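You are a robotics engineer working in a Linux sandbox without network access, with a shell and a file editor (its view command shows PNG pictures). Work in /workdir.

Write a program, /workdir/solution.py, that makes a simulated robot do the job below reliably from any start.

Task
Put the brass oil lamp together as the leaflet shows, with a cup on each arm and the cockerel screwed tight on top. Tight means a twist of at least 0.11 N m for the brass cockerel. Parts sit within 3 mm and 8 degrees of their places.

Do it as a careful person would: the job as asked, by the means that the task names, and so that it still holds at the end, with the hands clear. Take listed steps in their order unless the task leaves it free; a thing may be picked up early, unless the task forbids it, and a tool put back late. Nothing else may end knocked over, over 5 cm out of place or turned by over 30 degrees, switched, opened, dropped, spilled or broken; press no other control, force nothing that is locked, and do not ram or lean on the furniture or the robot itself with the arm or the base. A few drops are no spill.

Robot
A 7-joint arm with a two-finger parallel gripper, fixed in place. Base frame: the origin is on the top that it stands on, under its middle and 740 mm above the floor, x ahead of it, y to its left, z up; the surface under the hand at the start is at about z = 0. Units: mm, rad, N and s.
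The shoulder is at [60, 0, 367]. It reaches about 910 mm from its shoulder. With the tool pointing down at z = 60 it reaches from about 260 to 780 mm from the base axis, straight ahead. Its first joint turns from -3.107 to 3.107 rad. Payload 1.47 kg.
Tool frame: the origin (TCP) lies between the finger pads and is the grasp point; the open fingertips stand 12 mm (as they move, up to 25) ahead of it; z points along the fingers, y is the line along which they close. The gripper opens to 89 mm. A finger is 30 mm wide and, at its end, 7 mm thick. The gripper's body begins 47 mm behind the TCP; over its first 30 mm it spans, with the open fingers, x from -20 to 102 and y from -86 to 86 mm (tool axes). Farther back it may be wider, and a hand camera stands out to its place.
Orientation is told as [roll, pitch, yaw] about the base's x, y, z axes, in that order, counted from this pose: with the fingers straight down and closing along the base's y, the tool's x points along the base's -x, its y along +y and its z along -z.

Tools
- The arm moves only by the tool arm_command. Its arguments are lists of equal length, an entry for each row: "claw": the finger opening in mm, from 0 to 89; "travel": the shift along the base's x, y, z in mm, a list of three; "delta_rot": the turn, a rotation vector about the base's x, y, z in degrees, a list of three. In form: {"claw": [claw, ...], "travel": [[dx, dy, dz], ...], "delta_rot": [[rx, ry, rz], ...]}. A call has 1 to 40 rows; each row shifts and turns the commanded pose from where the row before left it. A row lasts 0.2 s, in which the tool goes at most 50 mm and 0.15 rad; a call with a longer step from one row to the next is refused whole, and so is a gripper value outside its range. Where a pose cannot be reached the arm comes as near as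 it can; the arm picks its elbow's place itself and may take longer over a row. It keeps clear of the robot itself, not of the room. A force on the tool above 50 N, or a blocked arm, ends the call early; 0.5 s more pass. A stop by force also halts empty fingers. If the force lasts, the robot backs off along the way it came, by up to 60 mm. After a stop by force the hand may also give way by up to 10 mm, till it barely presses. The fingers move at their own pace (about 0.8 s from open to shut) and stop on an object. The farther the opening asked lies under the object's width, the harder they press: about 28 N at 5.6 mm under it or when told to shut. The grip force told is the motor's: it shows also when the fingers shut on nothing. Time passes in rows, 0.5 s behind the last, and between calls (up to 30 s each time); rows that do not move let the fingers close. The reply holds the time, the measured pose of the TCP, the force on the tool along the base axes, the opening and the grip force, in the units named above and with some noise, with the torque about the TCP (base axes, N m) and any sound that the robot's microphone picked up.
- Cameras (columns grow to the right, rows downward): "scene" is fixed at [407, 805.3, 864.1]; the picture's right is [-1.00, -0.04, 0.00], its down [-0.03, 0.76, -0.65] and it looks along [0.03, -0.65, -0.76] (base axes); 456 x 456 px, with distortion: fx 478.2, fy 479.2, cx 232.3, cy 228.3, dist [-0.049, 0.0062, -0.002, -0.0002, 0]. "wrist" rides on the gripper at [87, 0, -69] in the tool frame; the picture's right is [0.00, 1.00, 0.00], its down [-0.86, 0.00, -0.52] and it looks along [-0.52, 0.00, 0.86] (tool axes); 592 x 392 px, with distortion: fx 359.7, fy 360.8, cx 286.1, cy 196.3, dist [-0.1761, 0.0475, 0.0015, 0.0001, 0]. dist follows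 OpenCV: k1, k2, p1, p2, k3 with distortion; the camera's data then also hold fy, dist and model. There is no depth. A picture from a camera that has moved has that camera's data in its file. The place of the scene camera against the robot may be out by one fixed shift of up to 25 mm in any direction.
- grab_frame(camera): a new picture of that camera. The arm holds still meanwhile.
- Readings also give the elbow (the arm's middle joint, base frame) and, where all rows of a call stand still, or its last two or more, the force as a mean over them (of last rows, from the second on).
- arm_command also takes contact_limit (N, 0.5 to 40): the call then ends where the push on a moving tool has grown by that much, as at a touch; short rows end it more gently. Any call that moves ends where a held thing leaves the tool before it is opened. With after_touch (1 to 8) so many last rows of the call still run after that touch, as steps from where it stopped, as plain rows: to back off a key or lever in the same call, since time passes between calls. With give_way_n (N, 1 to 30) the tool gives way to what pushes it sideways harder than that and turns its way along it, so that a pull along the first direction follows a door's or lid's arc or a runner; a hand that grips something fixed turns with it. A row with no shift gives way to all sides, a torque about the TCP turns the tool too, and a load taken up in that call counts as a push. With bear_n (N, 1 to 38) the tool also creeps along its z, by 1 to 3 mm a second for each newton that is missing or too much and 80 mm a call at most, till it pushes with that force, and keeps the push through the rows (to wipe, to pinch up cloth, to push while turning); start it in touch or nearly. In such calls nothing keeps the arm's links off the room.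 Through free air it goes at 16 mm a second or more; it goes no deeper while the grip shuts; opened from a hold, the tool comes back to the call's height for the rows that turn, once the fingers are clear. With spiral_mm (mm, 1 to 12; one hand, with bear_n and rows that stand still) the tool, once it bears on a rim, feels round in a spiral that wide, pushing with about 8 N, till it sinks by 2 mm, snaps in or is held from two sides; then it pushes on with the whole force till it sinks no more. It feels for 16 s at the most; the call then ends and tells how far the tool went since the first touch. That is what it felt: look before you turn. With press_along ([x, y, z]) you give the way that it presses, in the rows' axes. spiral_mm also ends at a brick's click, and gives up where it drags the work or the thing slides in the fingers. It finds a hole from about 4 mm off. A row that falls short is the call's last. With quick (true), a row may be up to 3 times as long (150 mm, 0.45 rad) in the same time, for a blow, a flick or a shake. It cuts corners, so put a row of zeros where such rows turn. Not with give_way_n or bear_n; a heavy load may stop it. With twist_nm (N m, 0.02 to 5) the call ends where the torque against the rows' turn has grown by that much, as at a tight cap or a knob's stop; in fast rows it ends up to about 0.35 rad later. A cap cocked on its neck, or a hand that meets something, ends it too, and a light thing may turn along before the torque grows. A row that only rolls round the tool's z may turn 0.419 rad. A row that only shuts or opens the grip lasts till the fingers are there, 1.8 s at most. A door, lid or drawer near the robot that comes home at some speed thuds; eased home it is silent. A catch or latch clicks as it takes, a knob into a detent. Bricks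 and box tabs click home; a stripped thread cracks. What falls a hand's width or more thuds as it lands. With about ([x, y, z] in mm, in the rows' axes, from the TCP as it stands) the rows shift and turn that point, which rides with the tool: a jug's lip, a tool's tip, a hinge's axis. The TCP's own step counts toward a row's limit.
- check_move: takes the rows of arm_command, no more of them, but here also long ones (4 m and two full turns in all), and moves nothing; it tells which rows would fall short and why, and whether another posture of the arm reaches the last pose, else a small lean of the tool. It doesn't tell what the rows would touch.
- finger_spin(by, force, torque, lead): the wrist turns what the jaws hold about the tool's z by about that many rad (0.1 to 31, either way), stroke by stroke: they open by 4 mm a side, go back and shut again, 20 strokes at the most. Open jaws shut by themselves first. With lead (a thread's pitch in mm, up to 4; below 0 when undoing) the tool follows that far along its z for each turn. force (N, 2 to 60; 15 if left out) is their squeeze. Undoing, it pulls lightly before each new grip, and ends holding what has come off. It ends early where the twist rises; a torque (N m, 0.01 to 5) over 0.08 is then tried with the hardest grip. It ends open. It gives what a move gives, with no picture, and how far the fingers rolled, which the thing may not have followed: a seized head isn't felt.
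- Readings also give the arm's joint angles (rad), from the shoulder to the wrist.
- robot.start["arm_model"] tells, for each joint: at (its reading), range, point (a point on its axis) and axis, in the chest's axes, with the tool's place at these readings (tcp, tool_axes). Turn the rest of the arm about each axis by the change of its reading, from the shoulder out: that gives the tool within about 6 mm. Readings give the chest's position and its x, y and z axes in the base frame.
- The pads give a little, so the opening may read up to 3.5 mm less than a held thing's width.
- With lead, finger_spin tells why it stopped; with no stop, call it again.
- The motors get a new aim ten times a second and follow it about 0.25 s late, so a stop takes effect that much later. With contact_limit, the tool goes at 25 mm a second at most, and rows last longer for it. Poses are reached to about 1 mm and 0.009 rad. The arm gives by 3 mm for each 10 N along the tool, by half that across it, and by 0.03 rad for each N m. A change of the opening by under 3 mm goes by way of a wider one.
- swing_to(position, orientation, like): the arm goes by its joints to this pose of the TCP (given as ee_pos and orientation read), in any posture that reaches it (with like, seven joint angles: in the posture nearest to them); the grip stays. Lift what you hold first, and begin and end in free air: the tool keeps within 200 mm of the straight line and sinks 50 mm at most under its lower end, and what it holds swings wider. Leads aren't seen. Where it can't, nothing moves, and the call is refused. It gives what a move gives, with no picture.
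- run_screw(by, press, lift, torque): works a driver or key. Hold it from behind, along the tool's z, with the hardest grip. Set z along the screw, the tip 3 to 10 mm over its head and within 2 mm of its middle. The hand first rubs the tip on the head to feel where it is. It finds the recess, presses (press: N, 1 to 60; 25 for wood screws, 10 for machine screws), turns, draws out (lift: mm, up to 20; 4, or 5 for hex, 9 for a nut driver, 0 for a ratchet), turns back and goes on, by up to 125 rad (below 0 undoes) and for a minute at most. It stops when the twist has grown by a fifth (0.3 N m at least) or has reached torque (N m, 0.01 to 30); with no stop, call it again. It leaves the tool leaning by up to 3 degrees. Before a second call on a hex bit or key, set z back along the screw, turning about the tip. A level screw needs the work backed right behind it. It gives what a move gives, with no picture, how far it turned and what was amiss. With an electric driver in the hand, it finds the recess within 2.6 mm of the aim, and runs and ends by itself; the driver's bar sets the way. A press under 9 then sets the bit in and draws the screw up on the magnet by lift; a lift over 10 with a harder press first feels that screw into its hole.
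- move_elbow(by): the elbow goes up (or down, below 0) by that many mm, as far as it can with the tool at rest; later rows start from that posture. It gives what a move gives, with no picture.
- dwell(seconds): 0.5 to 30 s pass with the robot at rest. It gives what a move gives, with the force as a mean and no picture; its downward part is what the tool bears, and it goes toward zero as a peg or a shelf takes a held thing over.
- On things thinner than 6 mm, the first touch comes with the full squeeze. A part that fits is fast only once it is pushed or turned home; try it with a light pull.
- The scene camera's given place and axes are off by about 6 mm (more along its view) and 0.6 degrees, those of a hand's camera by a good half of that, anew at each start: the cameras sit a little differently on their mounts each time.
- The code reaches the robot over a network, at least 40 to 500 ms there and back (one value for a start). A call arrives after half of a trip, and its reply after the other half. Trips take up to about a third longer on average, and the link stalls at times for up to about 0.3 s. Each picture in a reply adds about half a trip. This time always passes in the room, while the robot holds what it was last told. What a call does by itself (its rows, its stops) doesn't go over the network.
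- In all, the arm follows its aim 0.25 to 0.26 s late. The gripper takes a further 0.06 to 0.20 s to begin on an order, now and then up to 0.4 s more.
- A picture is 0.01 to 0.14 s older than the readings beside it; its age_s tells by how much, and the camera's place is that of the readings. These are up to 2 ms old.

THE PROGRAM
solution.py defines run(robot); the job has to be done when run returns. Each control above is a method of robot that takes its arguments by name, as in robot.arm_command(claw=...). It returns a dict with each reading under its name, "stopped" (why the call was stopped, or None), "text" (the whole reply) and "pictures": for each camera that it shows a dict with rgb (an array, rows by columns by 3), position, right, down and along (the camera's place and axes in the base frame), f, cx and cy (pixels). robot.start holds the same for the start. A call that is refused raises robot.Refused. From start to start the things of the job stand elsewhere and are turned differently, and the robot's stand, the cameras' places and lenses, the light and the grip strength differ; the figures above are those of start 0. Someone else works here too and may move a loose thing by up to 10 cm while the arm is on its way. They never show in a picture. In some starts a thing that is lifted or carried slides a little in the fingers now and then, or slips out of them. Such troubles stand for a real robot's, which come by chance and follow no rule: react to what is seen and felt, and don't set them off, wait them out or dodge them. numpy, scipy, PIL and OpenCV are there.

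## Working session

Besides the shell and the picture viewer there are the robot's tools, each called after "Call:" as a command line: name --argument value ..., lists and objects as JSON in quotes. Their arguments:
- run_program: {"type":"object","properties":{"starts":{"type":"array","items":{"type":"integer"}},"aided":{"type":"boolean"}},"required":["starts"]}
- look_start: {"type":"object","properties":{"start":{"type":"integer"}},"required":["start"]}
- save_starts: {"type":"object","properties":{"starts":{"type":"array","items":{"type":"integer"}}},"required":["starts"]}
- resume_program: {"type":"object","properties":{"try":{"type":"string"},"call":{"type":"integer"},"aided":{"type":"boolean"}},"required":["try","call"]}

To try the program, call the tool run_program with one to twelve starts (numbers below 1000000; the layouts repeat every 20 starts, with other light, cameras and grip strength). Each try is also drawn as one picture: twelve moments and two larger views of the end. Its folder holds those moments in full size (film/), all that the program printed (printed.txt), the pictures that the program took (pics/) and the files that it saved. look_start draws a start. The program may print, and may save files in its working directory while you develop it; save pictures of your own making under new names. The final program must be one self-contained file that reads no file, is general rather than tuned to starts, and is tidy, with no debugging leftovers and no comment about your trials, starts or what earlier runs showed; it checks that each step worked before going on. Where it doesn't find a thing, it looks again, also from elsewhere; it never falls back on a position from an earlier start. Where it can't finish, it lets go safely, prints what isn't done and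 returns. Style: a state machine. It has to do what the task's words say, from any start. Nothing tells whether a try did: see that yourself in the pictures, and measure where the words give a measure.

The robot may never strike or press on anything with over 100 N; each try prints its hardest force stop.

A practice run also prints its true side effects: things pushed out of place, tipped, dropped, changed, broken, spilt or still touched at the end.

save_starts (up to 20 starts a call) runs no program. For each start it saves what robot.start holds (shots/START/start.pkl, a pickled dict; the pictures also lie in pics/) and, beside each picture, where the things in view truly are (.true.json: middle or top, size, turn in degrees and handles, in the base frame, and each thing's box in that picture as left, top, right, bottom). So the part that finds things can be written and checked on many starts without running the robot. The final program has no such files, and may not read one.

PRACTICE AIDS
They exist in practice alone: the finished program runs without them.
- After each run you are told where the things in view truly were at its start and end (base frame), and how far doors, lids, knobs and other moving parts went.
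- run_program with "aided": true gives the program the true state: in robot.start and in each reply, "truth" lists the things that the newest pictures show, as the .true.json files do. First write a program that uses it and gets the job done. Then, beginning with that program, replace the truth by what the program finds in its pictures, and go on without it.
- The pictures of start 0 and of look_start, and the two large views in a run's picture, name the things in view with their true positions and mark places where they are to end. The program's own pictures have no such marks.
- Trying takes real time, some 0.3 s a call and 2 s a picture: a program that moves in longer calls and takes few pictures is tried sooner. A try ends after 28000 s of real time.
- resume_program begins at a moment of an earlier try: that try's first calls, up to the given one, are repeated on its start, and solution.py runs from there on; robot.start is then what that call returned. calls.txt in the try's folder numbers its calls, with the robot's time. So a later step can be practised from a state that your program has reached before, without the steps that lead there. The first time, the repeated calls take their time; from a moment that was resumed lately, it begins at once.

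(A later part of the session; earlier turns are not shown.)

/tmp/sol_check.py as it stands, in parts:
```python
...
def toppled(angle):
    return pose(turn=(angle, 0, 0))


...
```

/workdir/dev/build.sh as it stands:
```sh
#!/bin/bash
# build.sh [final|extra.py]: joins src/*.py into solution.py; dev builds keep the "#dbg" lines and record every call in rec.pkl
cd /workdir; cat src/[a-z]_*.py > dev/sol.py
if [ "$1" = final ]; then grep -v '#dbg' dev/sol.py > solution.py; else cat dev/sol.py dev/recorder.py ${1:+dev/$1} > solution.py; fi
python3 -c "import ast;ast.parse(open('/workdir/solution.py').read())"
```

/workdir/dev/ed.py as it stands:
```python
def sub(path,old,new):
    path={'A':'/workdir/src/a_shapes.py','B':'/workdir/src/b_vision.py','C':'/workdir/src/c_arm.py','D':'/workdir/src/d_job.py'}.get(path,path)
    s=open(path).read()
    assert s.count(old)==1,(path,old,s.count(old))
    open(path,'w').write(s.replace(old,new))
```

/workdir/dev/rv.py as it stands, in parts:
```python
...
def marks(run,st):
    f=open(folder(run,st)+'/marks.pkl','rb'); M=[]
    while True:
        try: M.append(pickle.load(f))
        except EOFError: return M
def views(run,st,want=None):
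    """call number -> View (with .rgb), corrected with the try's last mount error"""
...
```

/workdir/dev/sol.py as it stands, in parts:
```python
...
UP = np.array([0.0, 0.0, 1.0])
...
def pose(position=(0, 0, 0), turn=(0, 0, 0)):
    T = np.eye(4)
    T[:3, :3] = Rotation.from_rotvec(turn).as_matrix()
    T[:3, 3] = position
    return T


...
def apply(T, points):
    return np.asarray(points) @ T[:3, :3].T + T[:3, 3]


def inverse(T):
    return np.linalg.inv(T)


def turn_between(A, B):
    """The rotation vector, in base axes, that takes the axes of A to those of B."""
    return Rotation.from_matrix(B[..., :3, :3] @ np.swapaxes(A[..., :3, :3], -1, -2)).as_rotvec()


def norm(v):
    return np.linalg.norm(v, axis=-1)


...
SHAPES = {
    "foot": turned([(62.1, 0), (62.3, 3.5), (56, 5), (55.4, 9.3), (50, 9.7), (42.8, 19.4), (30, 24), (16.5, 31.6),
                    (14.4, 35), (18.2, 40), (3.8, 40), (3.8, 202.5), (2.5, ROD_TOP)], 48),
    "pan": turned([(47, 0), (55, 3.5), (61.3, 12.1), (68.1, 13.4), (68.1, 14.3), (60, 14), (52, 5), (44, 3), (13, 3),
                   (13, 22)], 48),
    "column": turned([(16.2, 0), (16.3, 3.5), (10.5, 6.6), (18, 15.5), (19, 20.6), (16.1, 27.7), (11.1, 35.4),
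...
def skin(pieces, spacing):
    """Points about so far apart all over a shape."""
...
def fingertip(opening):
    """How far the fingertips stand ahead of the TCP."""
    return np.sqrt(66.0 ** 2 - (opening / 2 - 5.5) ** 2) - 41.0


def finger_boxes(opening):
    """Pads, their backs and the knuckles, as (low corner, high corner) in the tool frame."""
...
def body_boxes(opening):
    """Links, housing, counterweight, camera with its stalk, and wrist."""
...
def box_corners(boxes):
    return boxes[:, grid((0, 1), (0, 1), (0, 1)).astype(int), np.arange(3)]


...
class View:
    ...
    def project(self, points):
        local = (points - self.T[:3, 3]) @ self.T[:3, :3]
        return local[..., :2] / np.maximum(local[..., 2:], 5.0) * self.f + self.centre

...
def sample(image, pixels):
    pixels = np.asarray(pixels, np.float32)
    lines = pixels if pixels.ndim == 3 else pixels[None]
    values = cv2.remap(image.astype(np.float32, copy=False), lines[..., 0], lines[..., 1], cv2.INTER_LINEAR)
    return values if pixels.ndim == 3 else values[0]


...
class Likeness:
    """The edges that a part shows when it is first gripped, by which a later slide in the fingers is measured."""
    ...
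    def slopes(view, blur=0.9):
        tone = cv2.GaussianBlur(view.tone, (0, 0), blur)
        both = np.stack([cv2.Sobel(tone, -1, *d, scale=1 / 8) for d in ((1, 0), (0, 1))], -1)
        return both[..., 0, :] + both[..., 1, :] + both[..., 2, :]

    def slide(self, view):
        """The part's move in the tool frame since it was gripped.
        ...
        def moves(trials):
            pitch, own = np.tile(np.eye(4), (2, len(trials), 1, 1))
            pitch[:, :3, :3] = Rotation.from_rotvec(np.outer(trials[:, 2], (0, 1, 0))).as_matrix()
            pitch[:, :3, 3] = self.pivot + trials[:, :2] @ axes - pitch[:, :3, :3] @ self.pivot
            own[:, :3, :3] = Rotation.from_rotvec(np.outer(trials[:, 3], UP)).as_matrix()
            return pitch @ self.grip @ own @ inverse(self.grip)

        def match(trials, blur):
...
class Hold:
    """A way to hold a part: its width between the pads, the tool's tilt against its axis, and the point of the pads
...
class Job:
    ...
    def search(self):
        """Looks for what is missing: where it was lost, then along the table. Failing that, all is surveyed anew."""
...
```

```bash
cd /workdir/dev && grep -h "in hand" ../runs/01[3-6]_*/log.txt | sed 's/\[ */[/g; s/  */ /g' | awk '{gsub(/[\[\]]/,""); d=sqrt($5^2+$6^2+$7^2); if (d>2.5) print}' | cut -c1-70 | head -40; python3 - <<'E'
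from ed import sub
sub('B','''        def match(trials, blur):
            slope = self.slopes(view, blur)
            slope /= norm(slope)[..., None] + 0.15
            scores = []
            for M in np.array_split(view.tool @ moves(trials), len(trials) // 500 + 1):
                found = sample(slope, view.project(self.points @ M[:, :3, :3].transpose(0, 2, 1) + M[:, None, :3, 3]))
                scores.append(((found * self.normals).sum(-1) ** 4).mean(1))
            return np.concatenate(scores)
''','''        def match(trials, blur):
            """How well the edges agree after each move; small moves are the likelier."""
            slope = self.slopes(view, blur)
            slope /= norm(slope)[..., None] + 0.15
            scores, slides = [], moves(trials)
            for M in np.array_split(view.tool @ slides, len(trials) // 500 + 1):
                found = sample(slope, view.project(self.points @ M[:, :3, :3].transpose(0, 2, 1) + M[:, None, :3, 3]))
                scores.append(((found * self.normals).sum(-1) ** 4).mean(1))
            return np.concatenate(scores) / (1 + (norm(slides[:, :3, 3]) / 45) ** 2 + (trials[:, 2] / 0.7) ** 2)
''')
E
./build.sh; cat > t_slide.py <<'E'
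from rv import *
import re,sys,glob
for d in sorted(glob.glob('/workdir/runs/01[4-6]_*')):
    run,st=re.findall(r'(\d+)_start(\d+)',d)[0]
    rows=[]
    for l in open(d+'/log.txt'):
        if 'in hand' in l:
            v=[float(x) for x in re.findall(r'-?\d+\.?\d*',l)]
            if norm(np.array(v[2:5]))>2 and v[1]>6: rows.append((int(v[0]),l.strip()))
    rows=rows[:5]
    if not rows: continue
    V,eye=views(run,st,[n for n,_ in rows]); M=marks(run,st)
    for n,l in rows:
        m=[m for m in M if m['n']>=n and m['likeness']][0]
        k=Likeness.__new__(Likeness); vars(k).update(m['likeness'])
        s=k.slide(V[n]); dd=inverse(k.grip)@s@k.grip
        print(run,st,m['things'][m['part']][0] if m['part'] is not None else '',m['hold']['tilt'],l[:75],'->',dd[:3,3],np.degrees(turn_between(np.eye(4),dd)).round(1),round(k.score,2))
E
export OMP_NUM_THREADS=1 OPENBLAS_NUM_THREADS=1; python3 t_slide.py
```

```text
37 in hand 26.1 0.67 -0. -4.09 -0. 0.5 -0.  0.33
126 in hand 30.3 0.06 0.01 -3.33 -0. -0.2 -0.  0.46
141 in hand 28.3 -1.25 -0. -5.42 0. 0.1 0.5 0.61
144 in hand 28.3 -1.09 -0.01 -5.54 0. 0.2 0.5 0.44
45 in hand 24.7 1.02 -0.01 -4.15 -0. -0.9 0.  0.43
81 in hand 4.4 6.09 -22.23 -5.69 3.9 1. 0.  0.21
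127 in hand 32.1 -0.04 6.42 4.48 -10.9 -0. -0.  0.2
128 in hand 32.1 -0.04 20.64 -20.94 7.5 0. 0.  0.14
189 in hand 26.4 0.06 -0.12 -4.64 -1.4 -0.8 3.8 0.32
532 in hand 43.9 -0.24 0.89 3.95 -2.5 -0.7 -0.  0.44
132 in hand 26.5 -0.41 0.66 -7.57 -1.3 -0.7 3.8 0.33
102 in hand 35.9 0.01 -21.89 2.3  -17.6 -0. 0.  0.36
112 in hand 35.9 -0.01 12. -11.36 -5.5 -0. 0.  0.2
119 in hand 35.1 -0. 0.29 8.76 -8.4 -0. 0.  0.24
120 in hand 35.1 -0. 0.34 8.54 -8.3 -0. 0.  0.23
121 in hand 35.1 -0. 0.31 8.35 -8.3 -0. 0.  0.23
122 in hand 35.1 0. -1.24 11.65 -10.8 -0. 0.  0.23
123 in hand 35.1 0.01 -8.21 10.88 -17.1 -0. 0.  0.23
124 in hand 35.1 0.01 -8.21 10.88 -17.1 -0. 0.  0.23
125 in hand 35.1 -0. 0.34 8.54 -8.3 -0. 0.  0.23
126 in hand 35.1 -0. 0.66 8.68 -8.1 -0. 0.  0.23
127 in hand 35.1 0. -0.37 9.97 -9.5 -0. 0.  0.23
128 in hand 35.1 0. -1.26 12.29 -11.1 -0. 0.  0.23
129 in hand 35.1 0. -0.07 10.11 -9.3 -0. 0.  0.23
130 in hand 35.1 0. -1.07 12.03 -10.8 -0. 0.  0.23
131 in hand 35.1 -0. 0.49 8.52 -8.3 -0. 0.  0.23
91 in hand 35.8 -0. 2.66 -0.18 6.6 0. -0.  0.42
135 in hand 26.2 -0.54 -0.93 -5.94 -5.1 2.8 -2.9 0.31
015 13 column -55 [127] in hand 32.1 [-0.04  6.42  4.48] [-10.9  -0.   -0. ] 0.2 -> [-0.04  6.52  4.46] [-10.8  -0.   -0. ] 0.17
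015 13 column -55 [128] in hand 32.1 [ -0.04  20.64 -20.94] [7.5 0.  0. ] 0.14 -> [-0.05 16.08 -7.28] [0.6 0.  0. ] 0.11
015 13 branch 35 [189] in hand 26.4 [ 0.06 -0.12 -4.64] [-1.4 -0.8  3.8] 0.32 -> [-0.   -0.   -4.39] [-0.9 -0.5  3.8] 0.32
015 13 cup 15 [532] in hand 43.9 [-0.24  0.89  3.95] [-2.5 -0.7 -0. ] 0.44 -> [-0.24  0.89  3.95] [-2.5 -0.7 -0. ] 0.44
015 14 column -70 [100] in hand 36.2 [-0.    1.28  2.01] [ 1.6 -0.   0. ] 0.37 -> [-0.    1.28  2.01] [ 1.6 -0.   0. ] 0.37
015 14 branch 35 [132] in hand 26.5 [-0.41  0.66 -7.57] [-1.3 -0.7  3.8] 0.33 -> [ 0.02 -0.07 -6.58] [-0.6 -0.3  3.8] 0.32
016 15 column -55 [102] in hand 35.9 [  0.01 -21.89   2.3 ] [-17.6  -0.    0. ] 0.36 -> [-0.    3.98  1.71] [ 8.8  0.  -0. ] 0.34
016 15 column -55 [112] in hand 35.9 [ -0.01  12.   -11.36] [-5.5 -0.   0. ] 0.2 -> [ -0.01  12.08 -10.77] [-5.3 -0.   0. ] 0.17
016 15 column -55 [119] in hand 35.1 [-0.    0.29  8.76] [-8.4 -0.   0. ] 0.24 -> [-0.    0.34  8.54] [-8.3 -0.   0. ] 0.22
016 15 column -55 [120] in hand 35.1 [-0.    0.34  8.54] [-8.3 -0.   0. ] 0.23 -> [-0.    0.34  8.54] [-8.3 -0.   0. ] 0.22
016 15 column -55 [121] in hand 35.1 [-0.    0.31  8.35] [-8.3 -0.   0. ] 0.23 -> [-0.    0.31  8.35] [-8.3 -0.   0. ] 0.22
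016 16  -145 [91] in hand 35.8 [-0.    2.66 -0.18] [ 6.6  0.  -0. ] 0.42 -> [-0.    1.73  0.05] [ 5.9  0.  -0. ] 0.41
016 17 pan 40 [45] in hand 25.6 [ 0.59 -1.03 -1.61] [-0.7 -0.4 -0. ] 0.36 -> [ 0.59 -1.03 -1.61] [-0.7 -0.4 -0. ] 0.36
016 17 branch 35 [135] in hand 26.2 [-0.54 -0.93 -5.94] [-5.1  2.8 -2.9] 0.31 -> [-0.42 -0.72 -6.62] [-3.4  1.8 -3.8] 0.32
016 17 cup 15 [399] in hand 45.5 [ 0.01 -1.71 -1.04] [-0.  0.  0.] 0.47 -> [ 0.01 -1.71 -1.04] [-0.  0.  0.] 0.47
```

```bash
cd /workdir && python3 - <<'E'
import re,glob
for f in sorted(glob.glob('/workdir/runs/01[2-6]_*/log.txt')):
    lines=open(f).read().splitlines(); on=False; out=[]
    for l in lines:
        if re.match(r'\[\d+\] PICK branch',l): on=True
        if re.match(r'\[\d+\] RELEASE',l): on=False
        if on and ('in hand' in l or 'width' in l or 'heading' in l):
            l=re.sub(r'\s+',' ',l)
            out.append(re.search(r'\(.*?\)',l).group(0) if 'heading' in l and '(' in l else l.split('width ')[1][:9] if 'width' in l else l.split('in hand ')[1] if 'in hand' in l else '')
    if out: print(f.split('/')[-2],' | '.join(out)[:190])
E
```

```text
012_start18 (27.4, 35) | 27.4 28.0 | 26.9 [-0.18 -0. -0.39] [-0. 0.6 -3.2] 0.63 | 26.9 [-0.22 -0. -0.49] [-0. 0.6 -2.7] 0.4
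012_start9 (27.4, 35) | 27.2 27.6 | 26.8 [-0.1 0. -0.23] [ 0. -0. 2.9] 0.63 | 26.8 [-0.03 0. -0.1 ] [-0. -0.3 3.2] 0.51
013_start1 (27.4, 35) | 27.1 24.8 | 27.1 [-0. -0. 0.] [-0. -0. -0.] 0.67 | 27.1 [-0. -0. 0.] [-0. -0. -0.] 0.57
013_start10 (27.4, 35) | 27.1 28.0 | 27.1 [-0. 0. -0.] [-0. -0. 0.] 0.65 | 27.1 [ 0.31 -0. -0.27] [-0. 0.3 -0.9] 0.53
013_start11 (27.4, 35) | 28.1 22.3 | 28.1 [ 0. -0. -0.] [0. 0. 0.] 0.7 | 28.1 [ 0. -0. -0.] [0. 0. 0.] 0.58
013_start12 (27.4, 35) | 27.7 28.3 | 27.7 [-0. -0. 0.] [0. 0. 0.] 0.62 | 27.7 [-0. -0. 0.] [0. 0. 0.] 0.47
013_start2 (27.4, 35) | 27.2 24.4 | 27.2 [-0. 0. 0.] [-0. 0. -0.] 0.6 | 26.9 [-0.52 0. -0.22] [0. 0. 3.3] 0.48
013_start4 (27.4, 35) | 27.2 28.1 | 27.2 [-0. -0. 0.] [-0. 0. -0.] 0.67 | 27.2 [-0. -0. 0.] [-0. 0. -0.] 0.53
013_start5 (27.4, 35) | 28.3 27.6 | 28.3 [-1.25 -0. -5.42] [0. 0.1 0.5] 0.61 | 28.3 [-1.09 -0.01 -5.54] [0. 0.2 0.5] 0.44
013_start6 (27.4, 35) | 28.1 27.8 | 28.1 [ 0. 0. -0.] [-0. -0. 0.] 0.67 | 28.1 [ 0. 0. -0.] [-0. -0. 0.] 0.54
013_start7 (27.4, 35) | 27.3 27.9 | 27.3 [ 0. 0. -0.] [ 0. -0. -0.] 0.68 | 26.5 [ 0.8 0. -0.14] [-0. -0. -3.6] 0.55
013_start8 (27.4, 35) | 28.0 27.5 | 28.0 [ 0. 0. -0.] [ 0. -0. 0.] 0.71 | 28.0 [ 0. 0. -0.] [ 0. -0. 0.] 0.55
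015_start13 (27.4, 35) | 27.3 27.8 | 26.8 [ 0.29 -0.51 -0.33] [-0.3 -0.1 4.6] 0.55 | 26.4 [ 0.06 -0.12 -4.64] [-1.4 -0.8 3.8] 0.32
015_start14 (27.4, 35) | 27.2 27.9 | 26.6 [-0.13 0.23 -0.4 ] [0.3 0.1 4.1] 0.53 | 26.5 [-0.41 0.66 -7.57] [-1.3 -0.7 3.8] 0.33
016_start14 (27.4, 35) | 27.2 28.1 | 26.7 [ 0.05 -0.09 -0.21] [-0.3 -0.1 3.8] 0.54 | 26.7 [-0.15 0.27 -0.31] [0.3 0.1 3.8] 0.45
016_start17 (27.4, 35) | 27.5 24.9 | 26.9 [ 0.05 0.08 -0.23] [-0.3 0.1 -4.1] 0.63 | 26.2 [-0.54 -0.93 -5.94] [-5.1 2.8 -2.9] 0.31
```

```bash
cd /workdir/dev && cat holds.py
```

```text
from rv import *
def check(kind,h):
    G=h.grips[0]; P=apply(G,skin(SHAPES[kind],0.8)); out=[]
    def gap(boxes,P): return norm((np.abs(P[:,None]-boxes.mean(1))-np.ptp(boxes,axis=1)/2).clip(0)).min()
    fb=finger_boxes(h.width)
    # contact: points that lie within 0.6 of the pad's plane and in front of the pad
    Q=skin(SHAPES[kind],0.8); tip=fingertip(h.width)
    inpad=(np.abs(P[:,0])<15)&(P[:,2]<tip)&(P[:,2]>tip-49)
    ymax=np.abs(P[inpad,1]).max(); c=inpad&(np.abs(P[:,1])>h.width/2-0.8)&(np.abs(P[:,1])<h.width/2+0.8)
    # how far it can slide down before the pads hold nothing of nearly that width
    for s in np.arange(0,45,0.5):
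        R=apply(G,Q-s*UP); k=(np.abs(R[:,0])<15)&(R[:,2]<tip)&(R[:,2]>tip-49)&(np.abs(R[:,1])>h.width/2-1.0)&(np.abs(R[:,1])<h.width/2+0.8)
        if not k.any(): break
    rest=np.abs(P[:,1])>h.width/2+0.8
    low=lambda b:apply(inverse(G),box_corners(b))[...,2].min()
    rod=apply(G,np.outer(np.arange(0,depth_of(kind)),UP))
    op=h.opening
    print(f"{kind:8s} w{h.width:5.1f} t{h.tilt:4.0f} h{h.height:5.1f} | slide {s:4.1f} shut gap {gap(fb,P[rest]) if rest.any() else 99:4.1f} open gap {gap(finger_boxes(op),P):4.1f} body {gap(body_boxes(h.width),P):4.1f} | low finger {low(fb):5.1f} open {low(finger_boxes(op)):5.1f} body {low(body_boxes(op)):5.1f} rod {gap(body_boxes(h.width),rod)-3.8:4.1f}",end=' ')
    for a in RESTS.get(kind,[]):
        t=Thing(kind,toppled(a)).settle()
        for g in h.grips:
            e=t.T@inverse(g)
            if abs(e[2,1])<0.14 and e[2,2]<-0.5: print(f"| rest {np.degrees(a):.0f} tilt {np.degrees(tilt_of(e)):.0f} low {apply(e,box_corners(fb))[...,2].min():.1f} {apply(e,box_corners(body_boxes(op)))[...,2].min():.0f}",end=' '); break
    print()
if __name__=='__main__':
    for k,hs in HOLDS.items():
        for h in hs: check(k,h)
```

```bash
cd /workdir/dev && python3 - <<'E'
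s=open('holds.py').read().replace("toppled(a)","pose(turn=(*a,0))").replace("{np.degrees(a):.0f}","{np.degrees(a).round()}")
open('holds.py','w').write(s)
E
export OMP_NUM_THREADS=1 OPENBLAS_NUM_THREADS=1; python3 holds.py | cut -c1-210; python3 - <<'E'
from holds import *
Q=skin(SHAPES['branch'],0.9); hub=Q[norm(Q[:,:2])<13.9]; arms=Q[(norm(Q[:,:2])>15)&(norm(Q[:,:2])<55)]
def gap(boxes,P): return norm((np.abs(P[:,None]-boxes.mean(1))-np.ptp(boxes,axis=1)/2).clip(0)).min()
res=[]
for turn in (0,np.pi):
  for t in (0,8,15,20,25,30,35,-15,-25,-35):
    best=None
    for x in np.arange(-18,18.1,2):
      for hgt in np.arange(1,18,1.5):
        h=Hold(27.4,t,x,hgt,[turn]); G=h.grips[0]; fb=finger_boxes(27.4); tip=fingertip(27.4)
        z=np.arange(0,26.1,.5); A=apply(G,np.outer(z,UP)); k=(np.abs(A[:,0])<15)&(A[:,2]<tip)
        if k.sum()<10: continue
        slide=26-z[k].min()
        if best and slide<=best[0]: continue
        if apply(inverse(G),box_corners(fb))[...,2].min()<2.5: continue
        P=apply(G,arms); g=min(gap(finger_boxes(o),P) for o in (27.4,33,39.4))
        rod=gap(body_boxes(27.4),apply(G,np.outer(np.arange(0,77),UP)))-3.8
        if g>1.5 and rod>0.5: best=(slide,x,hgt,round(g,1),round(rod,1),k.sum()/2)
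    print(round(turn),t,best)
E
```

```text
pan      w 26.0 t  40 h  7.5 | slide 16.5 shut gap  2.6 open gap  4.1 body 41.2 | low finger   5.6 open   7.1 body  18.9 rod 14.8 
pan      w 26.0 t  38 h  7.5 | slide 16.5 shut gap  2.7 open gap  4.2 body 43.2 | low finger   5.7 open   7.2 body  23.3 rod 10.4 
pan      w 26.0 t -40 h  7.5 | slide 16.5 shut gap  2.6 open gap  4.1 body 41.2 | low finger   5.6 open   7.1 body  55.5 rod -3.8 
pan      w 26.0 t  20 h  7.5 | slide 16.0 shut gap  3.5 open gap  5.3 body 47.9 | low finger   6.5 open   8.3 body  61.2 rod -3.8 
pan      w 26.0 t   0 h  7.5 | slide 14.5 shut gap  4.5 open gap  6.4 body 49.5 | low finger   7.5 open   9.4 body  73.4 rod -3.8 
pan      w 26.0 t -20 h  7.5 | slide 16.0 shut gap  3.5 open gap  5.3 body 47.9 | low finger   6.5 open   8.3 body  70.8 rod -3.8 
column   w 28.0 t  40 h 45.0 | slide 25.0 shut gap 11.8 open gap  9.9 body 41.0 | low finger  40.5 open  42.1 body  53.7 rod 18.1 | rest [95.  0.] tilt -55 low -2.0 28 
column   w 28.0 t  37 h 45.0 | slide 24.5 shut gap 11.9 open gap  9.9 body 40.8 | low finger  40.4 open  42.1 body  60.1 rod 14.5 | rest [95.  0.] tilt -58 low -2.2 22 
column   w 28.0 t -40 h 45.0 | slide 25.0 shut gap 11.8 open gap  9.9 body 41.0 | low finger  40.5 open  42.1 body  90.3 rod 18.1 | rest [95.  0.] tilt 55 low -2.0 -21 
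column   w 28.0 t  20 h 45.0 | slide 22.5 shut gap 14.0 open gap  9.9 body 41.3 | low finger  41.2 open  43.2 body  95.9 rod -3.8 
column   w 28.0 t   0 h 45.0 | slide 20.5 shut gap 15.4 open gap  9.9 body 43.7 | low finger  45.0 open  47.1 body 111.1 rod -3.8 
column   w 28.0 t -20 h 45.0 | slide 22.5 shut gap 14.0 open gap  9.9 body 41.3 | low finger  41.2 open  43.2 body 105.7 rod -3.8 
column   w 28.0 t -55 h 45.0 | slide 23.5 shut gap 12.3 open gap  9.9 body 42.5 | low finger  41.7 open  42.9 body  71.4 rod 30.3 | rest [95.  0.] tilt 40 low 0.1 13 
column   w 38.0 t -55 h 21.0 | slide 18.0 shut gap 99.0 open gap 10.0 body 27.8 | low finger   4.1 open   5.8 body  33.3 rod  7.4 | rest [95.  0.] tilt 40 low 3.1 16 
column   w 38.0 t -70 h 21.0 | slide 18.0 shut gap 99.0 open gap 10.0 body 38.1 | low finger   4.2 open   5.2 body   4.0 rod 37.4 | rest [95.  0.] tilt 25 low 5.3 49 
column   w 38.0 t -85 h 21.0 | slide 16.5 shut gap 99.0 open gap 10.0 body 40.3 | low finger   5.4 open   5.6 body -24.2 rod 54.5 | rest [95.  0.] tilt 10 low 8.4 76 
column   w 38.0 t  70 h 21.0 | slide 18.0 shut gap 99.0 open gap 10.0 body 38.1 | low finger   4.2 open   5.2 body -50.4 rod 48.4 | rest [95.  0.] tilt -25 low 5.3 67 
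column   w 38.0 t-145 h 21.0 | slide 33.5 shut gap 99.0 open gap 10.0 body 32.6 | low finger -31.3 open -33.7 body -256.4 rod 39.6 | rest [95.  0.] tilt -50 low 2.3 41 | rest [180.   0.] tilt 35 low 29.8 53 
branch   w 27.4 t  35 h 11.3 | slide 13.0 shut gap  2.7 open gap  4.3 body 46.9 | low finger  12.0 open  13.7 body  36.0 rod 16.7 
branch   w 27.4 t -35 h 11.3 | slide 13.0 shut gap  2.7 open gap  4.3 body 46.9 | low finger  12.0 open  13.7 body  66.5 rod 16.7 
branch   w 27.4 t  35 h 17.0 | slide 11.5 shut gap  2.1 open gap  5.4 body 44.4 | low finger  11.4 open  13.1 body  35.4 rod 21.6 
branch   w 27.4 t -35 h 17.0 | slide 11.5 shut gap  2.1 open gap  5.4 body 44.4 | low finger  11.4 open  13.1 body  65.8 rod 21.6 
branch   w 27.4 t   0 h  8.0 | slide 17.5 shut gap  0.0 open gap  2.2 body 46.8 | low finger   8.0 open  10.0 body  74.0 rod  1.7 
branch   w 27.4 t   0 h  8.0 | slide 17.5 shut gap  0.0 open gap  2.2 body 46.8 | low finger   8.0 open  10.0 body  74.0 rod  1.7 
bead     w 32.0 t  15 h  5.0 | slide 18.0 shut gap  0.0 open gap  9.0 body 32.0 | low finger   2.8 open   5.1 body  66.7 rod 22.2 
bead     w 32.0 t   0 h  5.0 | slide 18.0 shut gap  0.0 open gap  9.0 body 33.1 | low finger   5.0 open   7.4 body  71.4 rod 21.0 
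bead     w 32.0 t  30 h  5.0 | slide 19.5 shut gap  0.0 open gap  9.0 body 32.3 | low finger   2.3 open   4.4 body  36.5 rod 26.3 | rest [80.  0.] tilt -50 low -4.1 35 
bead     w 32.0 t -15 h  5.0 | slide 18.0 shut gap  0.0 open gap  9.0 body 32.0 | low finger   2.8 open   5.1 body  68.8 rod 22.2 
bead     w 32.0 t -30 h  5.0 | slide 19.5 shut gap  0.0 open gap  9.0 body 32.3 | low finger   2.3 open   4.4 body  60.7 rod 26.3 | rest [80.  0.] tilt 50 low -4.1 -13 
bead     w 32.0 t -45 h  5.0 | slide 20.5 shut gap  0.0 open gap  9.0 body 34.5 | low finger   1.9 open   3.6 body  46.6 rod 34.5 | rest [80.  0.] tilt 35 low 0.0 24 
bead     w 33.0 t -50 h 19.5 | slide 18.0 shut gap 99.0 open gap  9.5 body 37.1 | low finger   2.9 open   4.5 body  41.8 rod 39.0 | rest [80.  0.] tilt 30 low 2.8 37 
bead     w 33.0 t -65 h 19.5 | slide 19.5 shut gap 99.0 open gap  9.5 body 38.9 | low finger   2.5 open   3.6 body  12.4 rod 46.4 | rest [80.  0.] tilt 15 low 5.7 69 
bead     w 33.0 t -80 h 19.5 | slide 18.0 shut gap 99.0 open gap  9.5 body 42.0 | low finger   3.3 open   3.8 body -16.5 rod 52.4 | rest [80.  0.] tilt 0 low 9.3 76 
bead     w 33.0 t  50 h 19.5 | slide 18.0 shut gap 99.0 open gap  9.5 body 37.1 | low finger   2.9 open   4.5 body  -5.8 rod 39.0 | rest [80.  0.] tilt -30 low 2.8 61 
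bead     w 33.0 t  65 h 19.5 | slide 19.5 shut gap 99.0 open gap  9.5 body 38.9 | low finger   2.5 open   3.6 body -40.4 rod 46.4 | rest [80.  0.] tilt -15 low 5.7 72 
cockerel w 10.0 t   0 h 30.0 | slide 37.5 shut gap  9.6 open gap 10.1 body 27.0 | low finger  30.0 open  30.7 body  94.7 rod 85.3 
cockerel w 10.0 t  20 h 30.0 | slide 33.0 shut gap  7.8 open gap 10.1 body 25.1 | low finger  26.2 open  26.9 body  81.4 rod 84.0 | rest [  0. -78.] tilt -58 low 4.6 29 
cockerel w 10.0 t -20 h 30.0 | slide 37.0 shut gap  7.8 open gap 10.1 body 24.7 | low finger  26.2 open  26.9 body  89.4 rod 84.0 | rest [  0. -78.] tilt 58 low 4.6 -21 
cockerel w 10.0 t  35 h 30.0 | slide 29.0 shut gap  5.9 open gap  9.3 body 24.8 | low finger  25.4 open  26.0 body  49.8 rod 81.9 | rest [ 0. 81.] tilt -46 low 3.5 48 | rest [  0. -78.] tilt -43 low 5.7 53 
cockerel w 10.0 t -40 h 30.0 | slide 34.0 shut gap  5.6 open gap  9.2 body 25.8 | low finger  25.5 open  26.0 body  75.8 rod 81.0 | rest [ 0. 81.] tilt 41 low 4.2 16 | rest [  0. -78.] tilt 38 low 6.6 25 
cockerel w 10.0 t -55 h 30.0 | slide 34.0 shut gap  6.3 open gap  9.8 body 28.2 | low finger  26.7 open  27.1 body  56.7 rod 78.1 | rest [ 0. 81.] tilt 26 low 7.9 51 | rest [  0. -78.] tilt 23 low 10.6 60 
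cockerel w 29.6 t   0 h  5.0 | slide 11.0 shut gap 99.0 open gap 10.0 body  6.9 | low finger   5.0 open   7.2 body  71.2 rod 61.9 
cockerel w 29.6 t  25 h  5.0 | slide 12.5 shut gap 99.0 open gap 10.0 body  5.3 | low finger   2.4 open   4.5 body  47.1 rod 61.9 
cockerel w 29.6 t -25 h  5.0 | slide 12.5 shut gap 99.0 open gap 10.0 body  5.6 | low finger   2.4 open   4.5 body  64.7 rod 61.9 
cockerel w 29.6 t -45 h  5.0 | slide 13.5 shut gap 99.0 open gap 10.0 body 12.4 | low finger   1.9 open   3.5 body  46.7 rod 61.9 
cockerel w 29.6 t -85 h 10.0 | slide 44.5 shut gap  9.6 open gap 18.0 body 42.9 | low finger  -5.6 open  -5.2 body -35.1 rod 54.5 | rest [101.   0.] tilt 16 low 4.0 66 | rest [-101.    0.] tilt 16 low 4.0 66 
cockerel w 29.6 t -75 h 10.0 | slide 44.5 shut gap  8.0 open gap 18.0 body 42.6 | low finger  -6.6 open  -5.2 body -16.4 rod 55.4 | rest [101.   0.] tilt 26 low 2.0 45 | rest [-101.    0.] tilt 26 low 2.0 45 
cockerel w 29.6 t -95 h 10.0 | slide 44.5 shut gap  9.6 open gap 18.0 body 42.4 | low finger  -8.7 open  -9.1 body -57.0 rod 53.3 | rest [101.   0.] tilt 6 low 6.3 76 | rest [-101.    0.] tilt 6 low 6.3 76 
cup      w 46.0 t  15 h 15.0 | slide 20.0 shut gap 99.0 open gap 10.0 body 42.4 | low finger  11.9 open  15.4 body  74.3 rod 67.9 | rest [67.  0.] tilt -52 low 2.6 37 
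cup      w 46.0 t   0 h 15.0 | slide 19.0 shut gap 99.0 open gap 10.0 body 45.0 | low finger  15.0 open  18.6 body  82.6 rod 68.0 
cup      w 46.0 t  30 h 15.0 | slide 22.0 shut gap 99.0 open gap 10.0 body 39.7 | low finger  10.5 open  13.7 body  43.4 rod 67.5 | rest [67.  0.] tilt -37 low 4.2 55 
cup      w 46.0 t -15 h 15.0 | slide 20.0 shut gap 99.0 open gap 10.0 body 42.4 | low finger  11.9 open  15.4 body  78.5 rod 67.9 | rest [67.  0.] tilt 52 low 2.6 -11 
cup      w 46.0 t -30 h 15.0 | slide 22.0 shut gap 99.0 open gap 10.0 body 39.7 | low finger  10.5 open  13.7 body  67.5 rod 67.5 | rest [67.  0.] tilt 37 low 4.2 22 
cup      w 46.0 t  40 h 15.0 | slide 23.0 shut gap 99.0 open gap 10.0 body 38.8 | low finger  10.5 open  13.3 body  22.4 rod 67.1 | rest [67.  0.] tilt -27 low 6.4 66 
cup      w 46.0 t -45 h 15.0 | slide 22.5 shut gap 99.0 open gap 10.0 body 38.7 | low finger  10.8 open  13.3 body  54.3 rod 67.0 | rest [67.  0.] tilt 22 low 7.8 57 
cup      w 46.0 t -55 h 15.0 | slide 22.5 shut gap 99.0 open gap 10.0 body 38.8 | low finger  11.7 open  13.8 body  40.4 rod 66.7 | rest [67.  0.] tilt 12 low 11.4 79 
cup      w 23.7 t-145 h 10.0 | slide 44.5 shut gap  2.0 open gap  7.8 body 50.3 | low finger -54.6 open -56.0 body -280.6 rod 53.3 | rest [180.   0.] tilt 35 low 21.1 45 
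cup      w 23.7 t-160 h 10.0 | slide 44.5 shut gap  3.2 open gap  8.9 body 52.1 | low finger -56.5 open -58.1 body -307.5 rod 52.1 | rest [180.   0.] tilt 20 low 22.3 77 
0 0 (np.float64(18.5), np.float64(14.0), np.float64(7.0), np.float64(3.2), np.float64(0.7), np.float64(19.0))
0 8 (np.float64(19.0), np.float64(14.0), np.float64(7.0), np.float64(2.4), np.float64(1.4), np.float64(19.5))
0 15 (np.float64(17.0), np.float64(14.0), np.float64(8.5), np.float64(1.7), np.float64(4.5), np.float64(17.5))
0 20 (np.float64(19.0), np.float64(16.0), np.float64(4.0), np.float64(1.5), np.float64(2.0), np.float64(19.5))
0 25 (np.float64(16.5), np.float64(16.0), np.float64(7.0), np.float64(1.8), np.float64(7.2), np.float64(17.0))
0 30 (np.float64(15.0), np.float64(16.0), np.float64(8.5), np.float64(1.7), np.float64(11.2), np.float64(15.5))
0 35 (np.float64(14.0), np.float64(16.0), np.float64(10.0), np.float64(1.7), np.float64(15.6), np.float64(14.5))
0 -15 (np.float64(16.0), np.float64(12.0), np.float64(10.0), np.float64(1.7), np.float64(6.8), np.float64(12.0))
0 -25 (np.float64(11.0), np.float64(12.0), np.float64(14.5), np.float64(2.1), np.float64(18.2), np.float64(7.0))
0 -35 (np.float64(9.5), np.float64(8.0), np.float64(16.0), np.float64(1.9), np.float64(26.1), np.float64(10.0))
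3 0 (np.float64(18.5), np.float64(-14.0), np.float64(7.0), np.float64(3.2), np.float64(0.7), np.float64(19.0))
3 8 (np.float64(19.0), np.float64(-12.0), np.float64(7.0), np.float64(1.9), np.float64(1.4), np.float64(19.5))
3 15 (np.float64(16.0), np.float64(-12.0), np.float64(10.0), np.float64(1.7), np.float64(6.8), np.float64(12.0))
3 20 (np.float64(12.5), np.float64(-12.0), np.float64(13.0), np.float64(1.6), np.float64(12.8), np.float64(8.5))
3 25 (np.float64(11.0), np.float64(-12.0), np.float64(14.5), np.float64(2.1), np.float64(18.2), np.float64(7.0))
3 30 (np.float64(9.5), np.float64(-12.0), np.float64(16.0), np.float64(3.1), np.float64(23.6), np.float64(5.5))
3 35 (np.float64(9.5), np.float64(-8.0), np.float64(16.0), np.float64(1.9), np.float64(26.1), np.float64(10.0))
3 -15 (np.float64(17.0), np.float64(-14.0), np.float64(8.5), np.float64(1.7), np.float64(4.5), np.float64(17.5))
3 -25 (np.float64(16.5), np.float64(-16.0), np.float64(7.0), np.float64(1.8), np.float64(7.2), np.float64(17.0))
3 -35 (np.float64(14.0), np.float64(-16.0), np.float64(10.0), np.float64(1.7), np.float64(15.6), np.float64(14.5))
```

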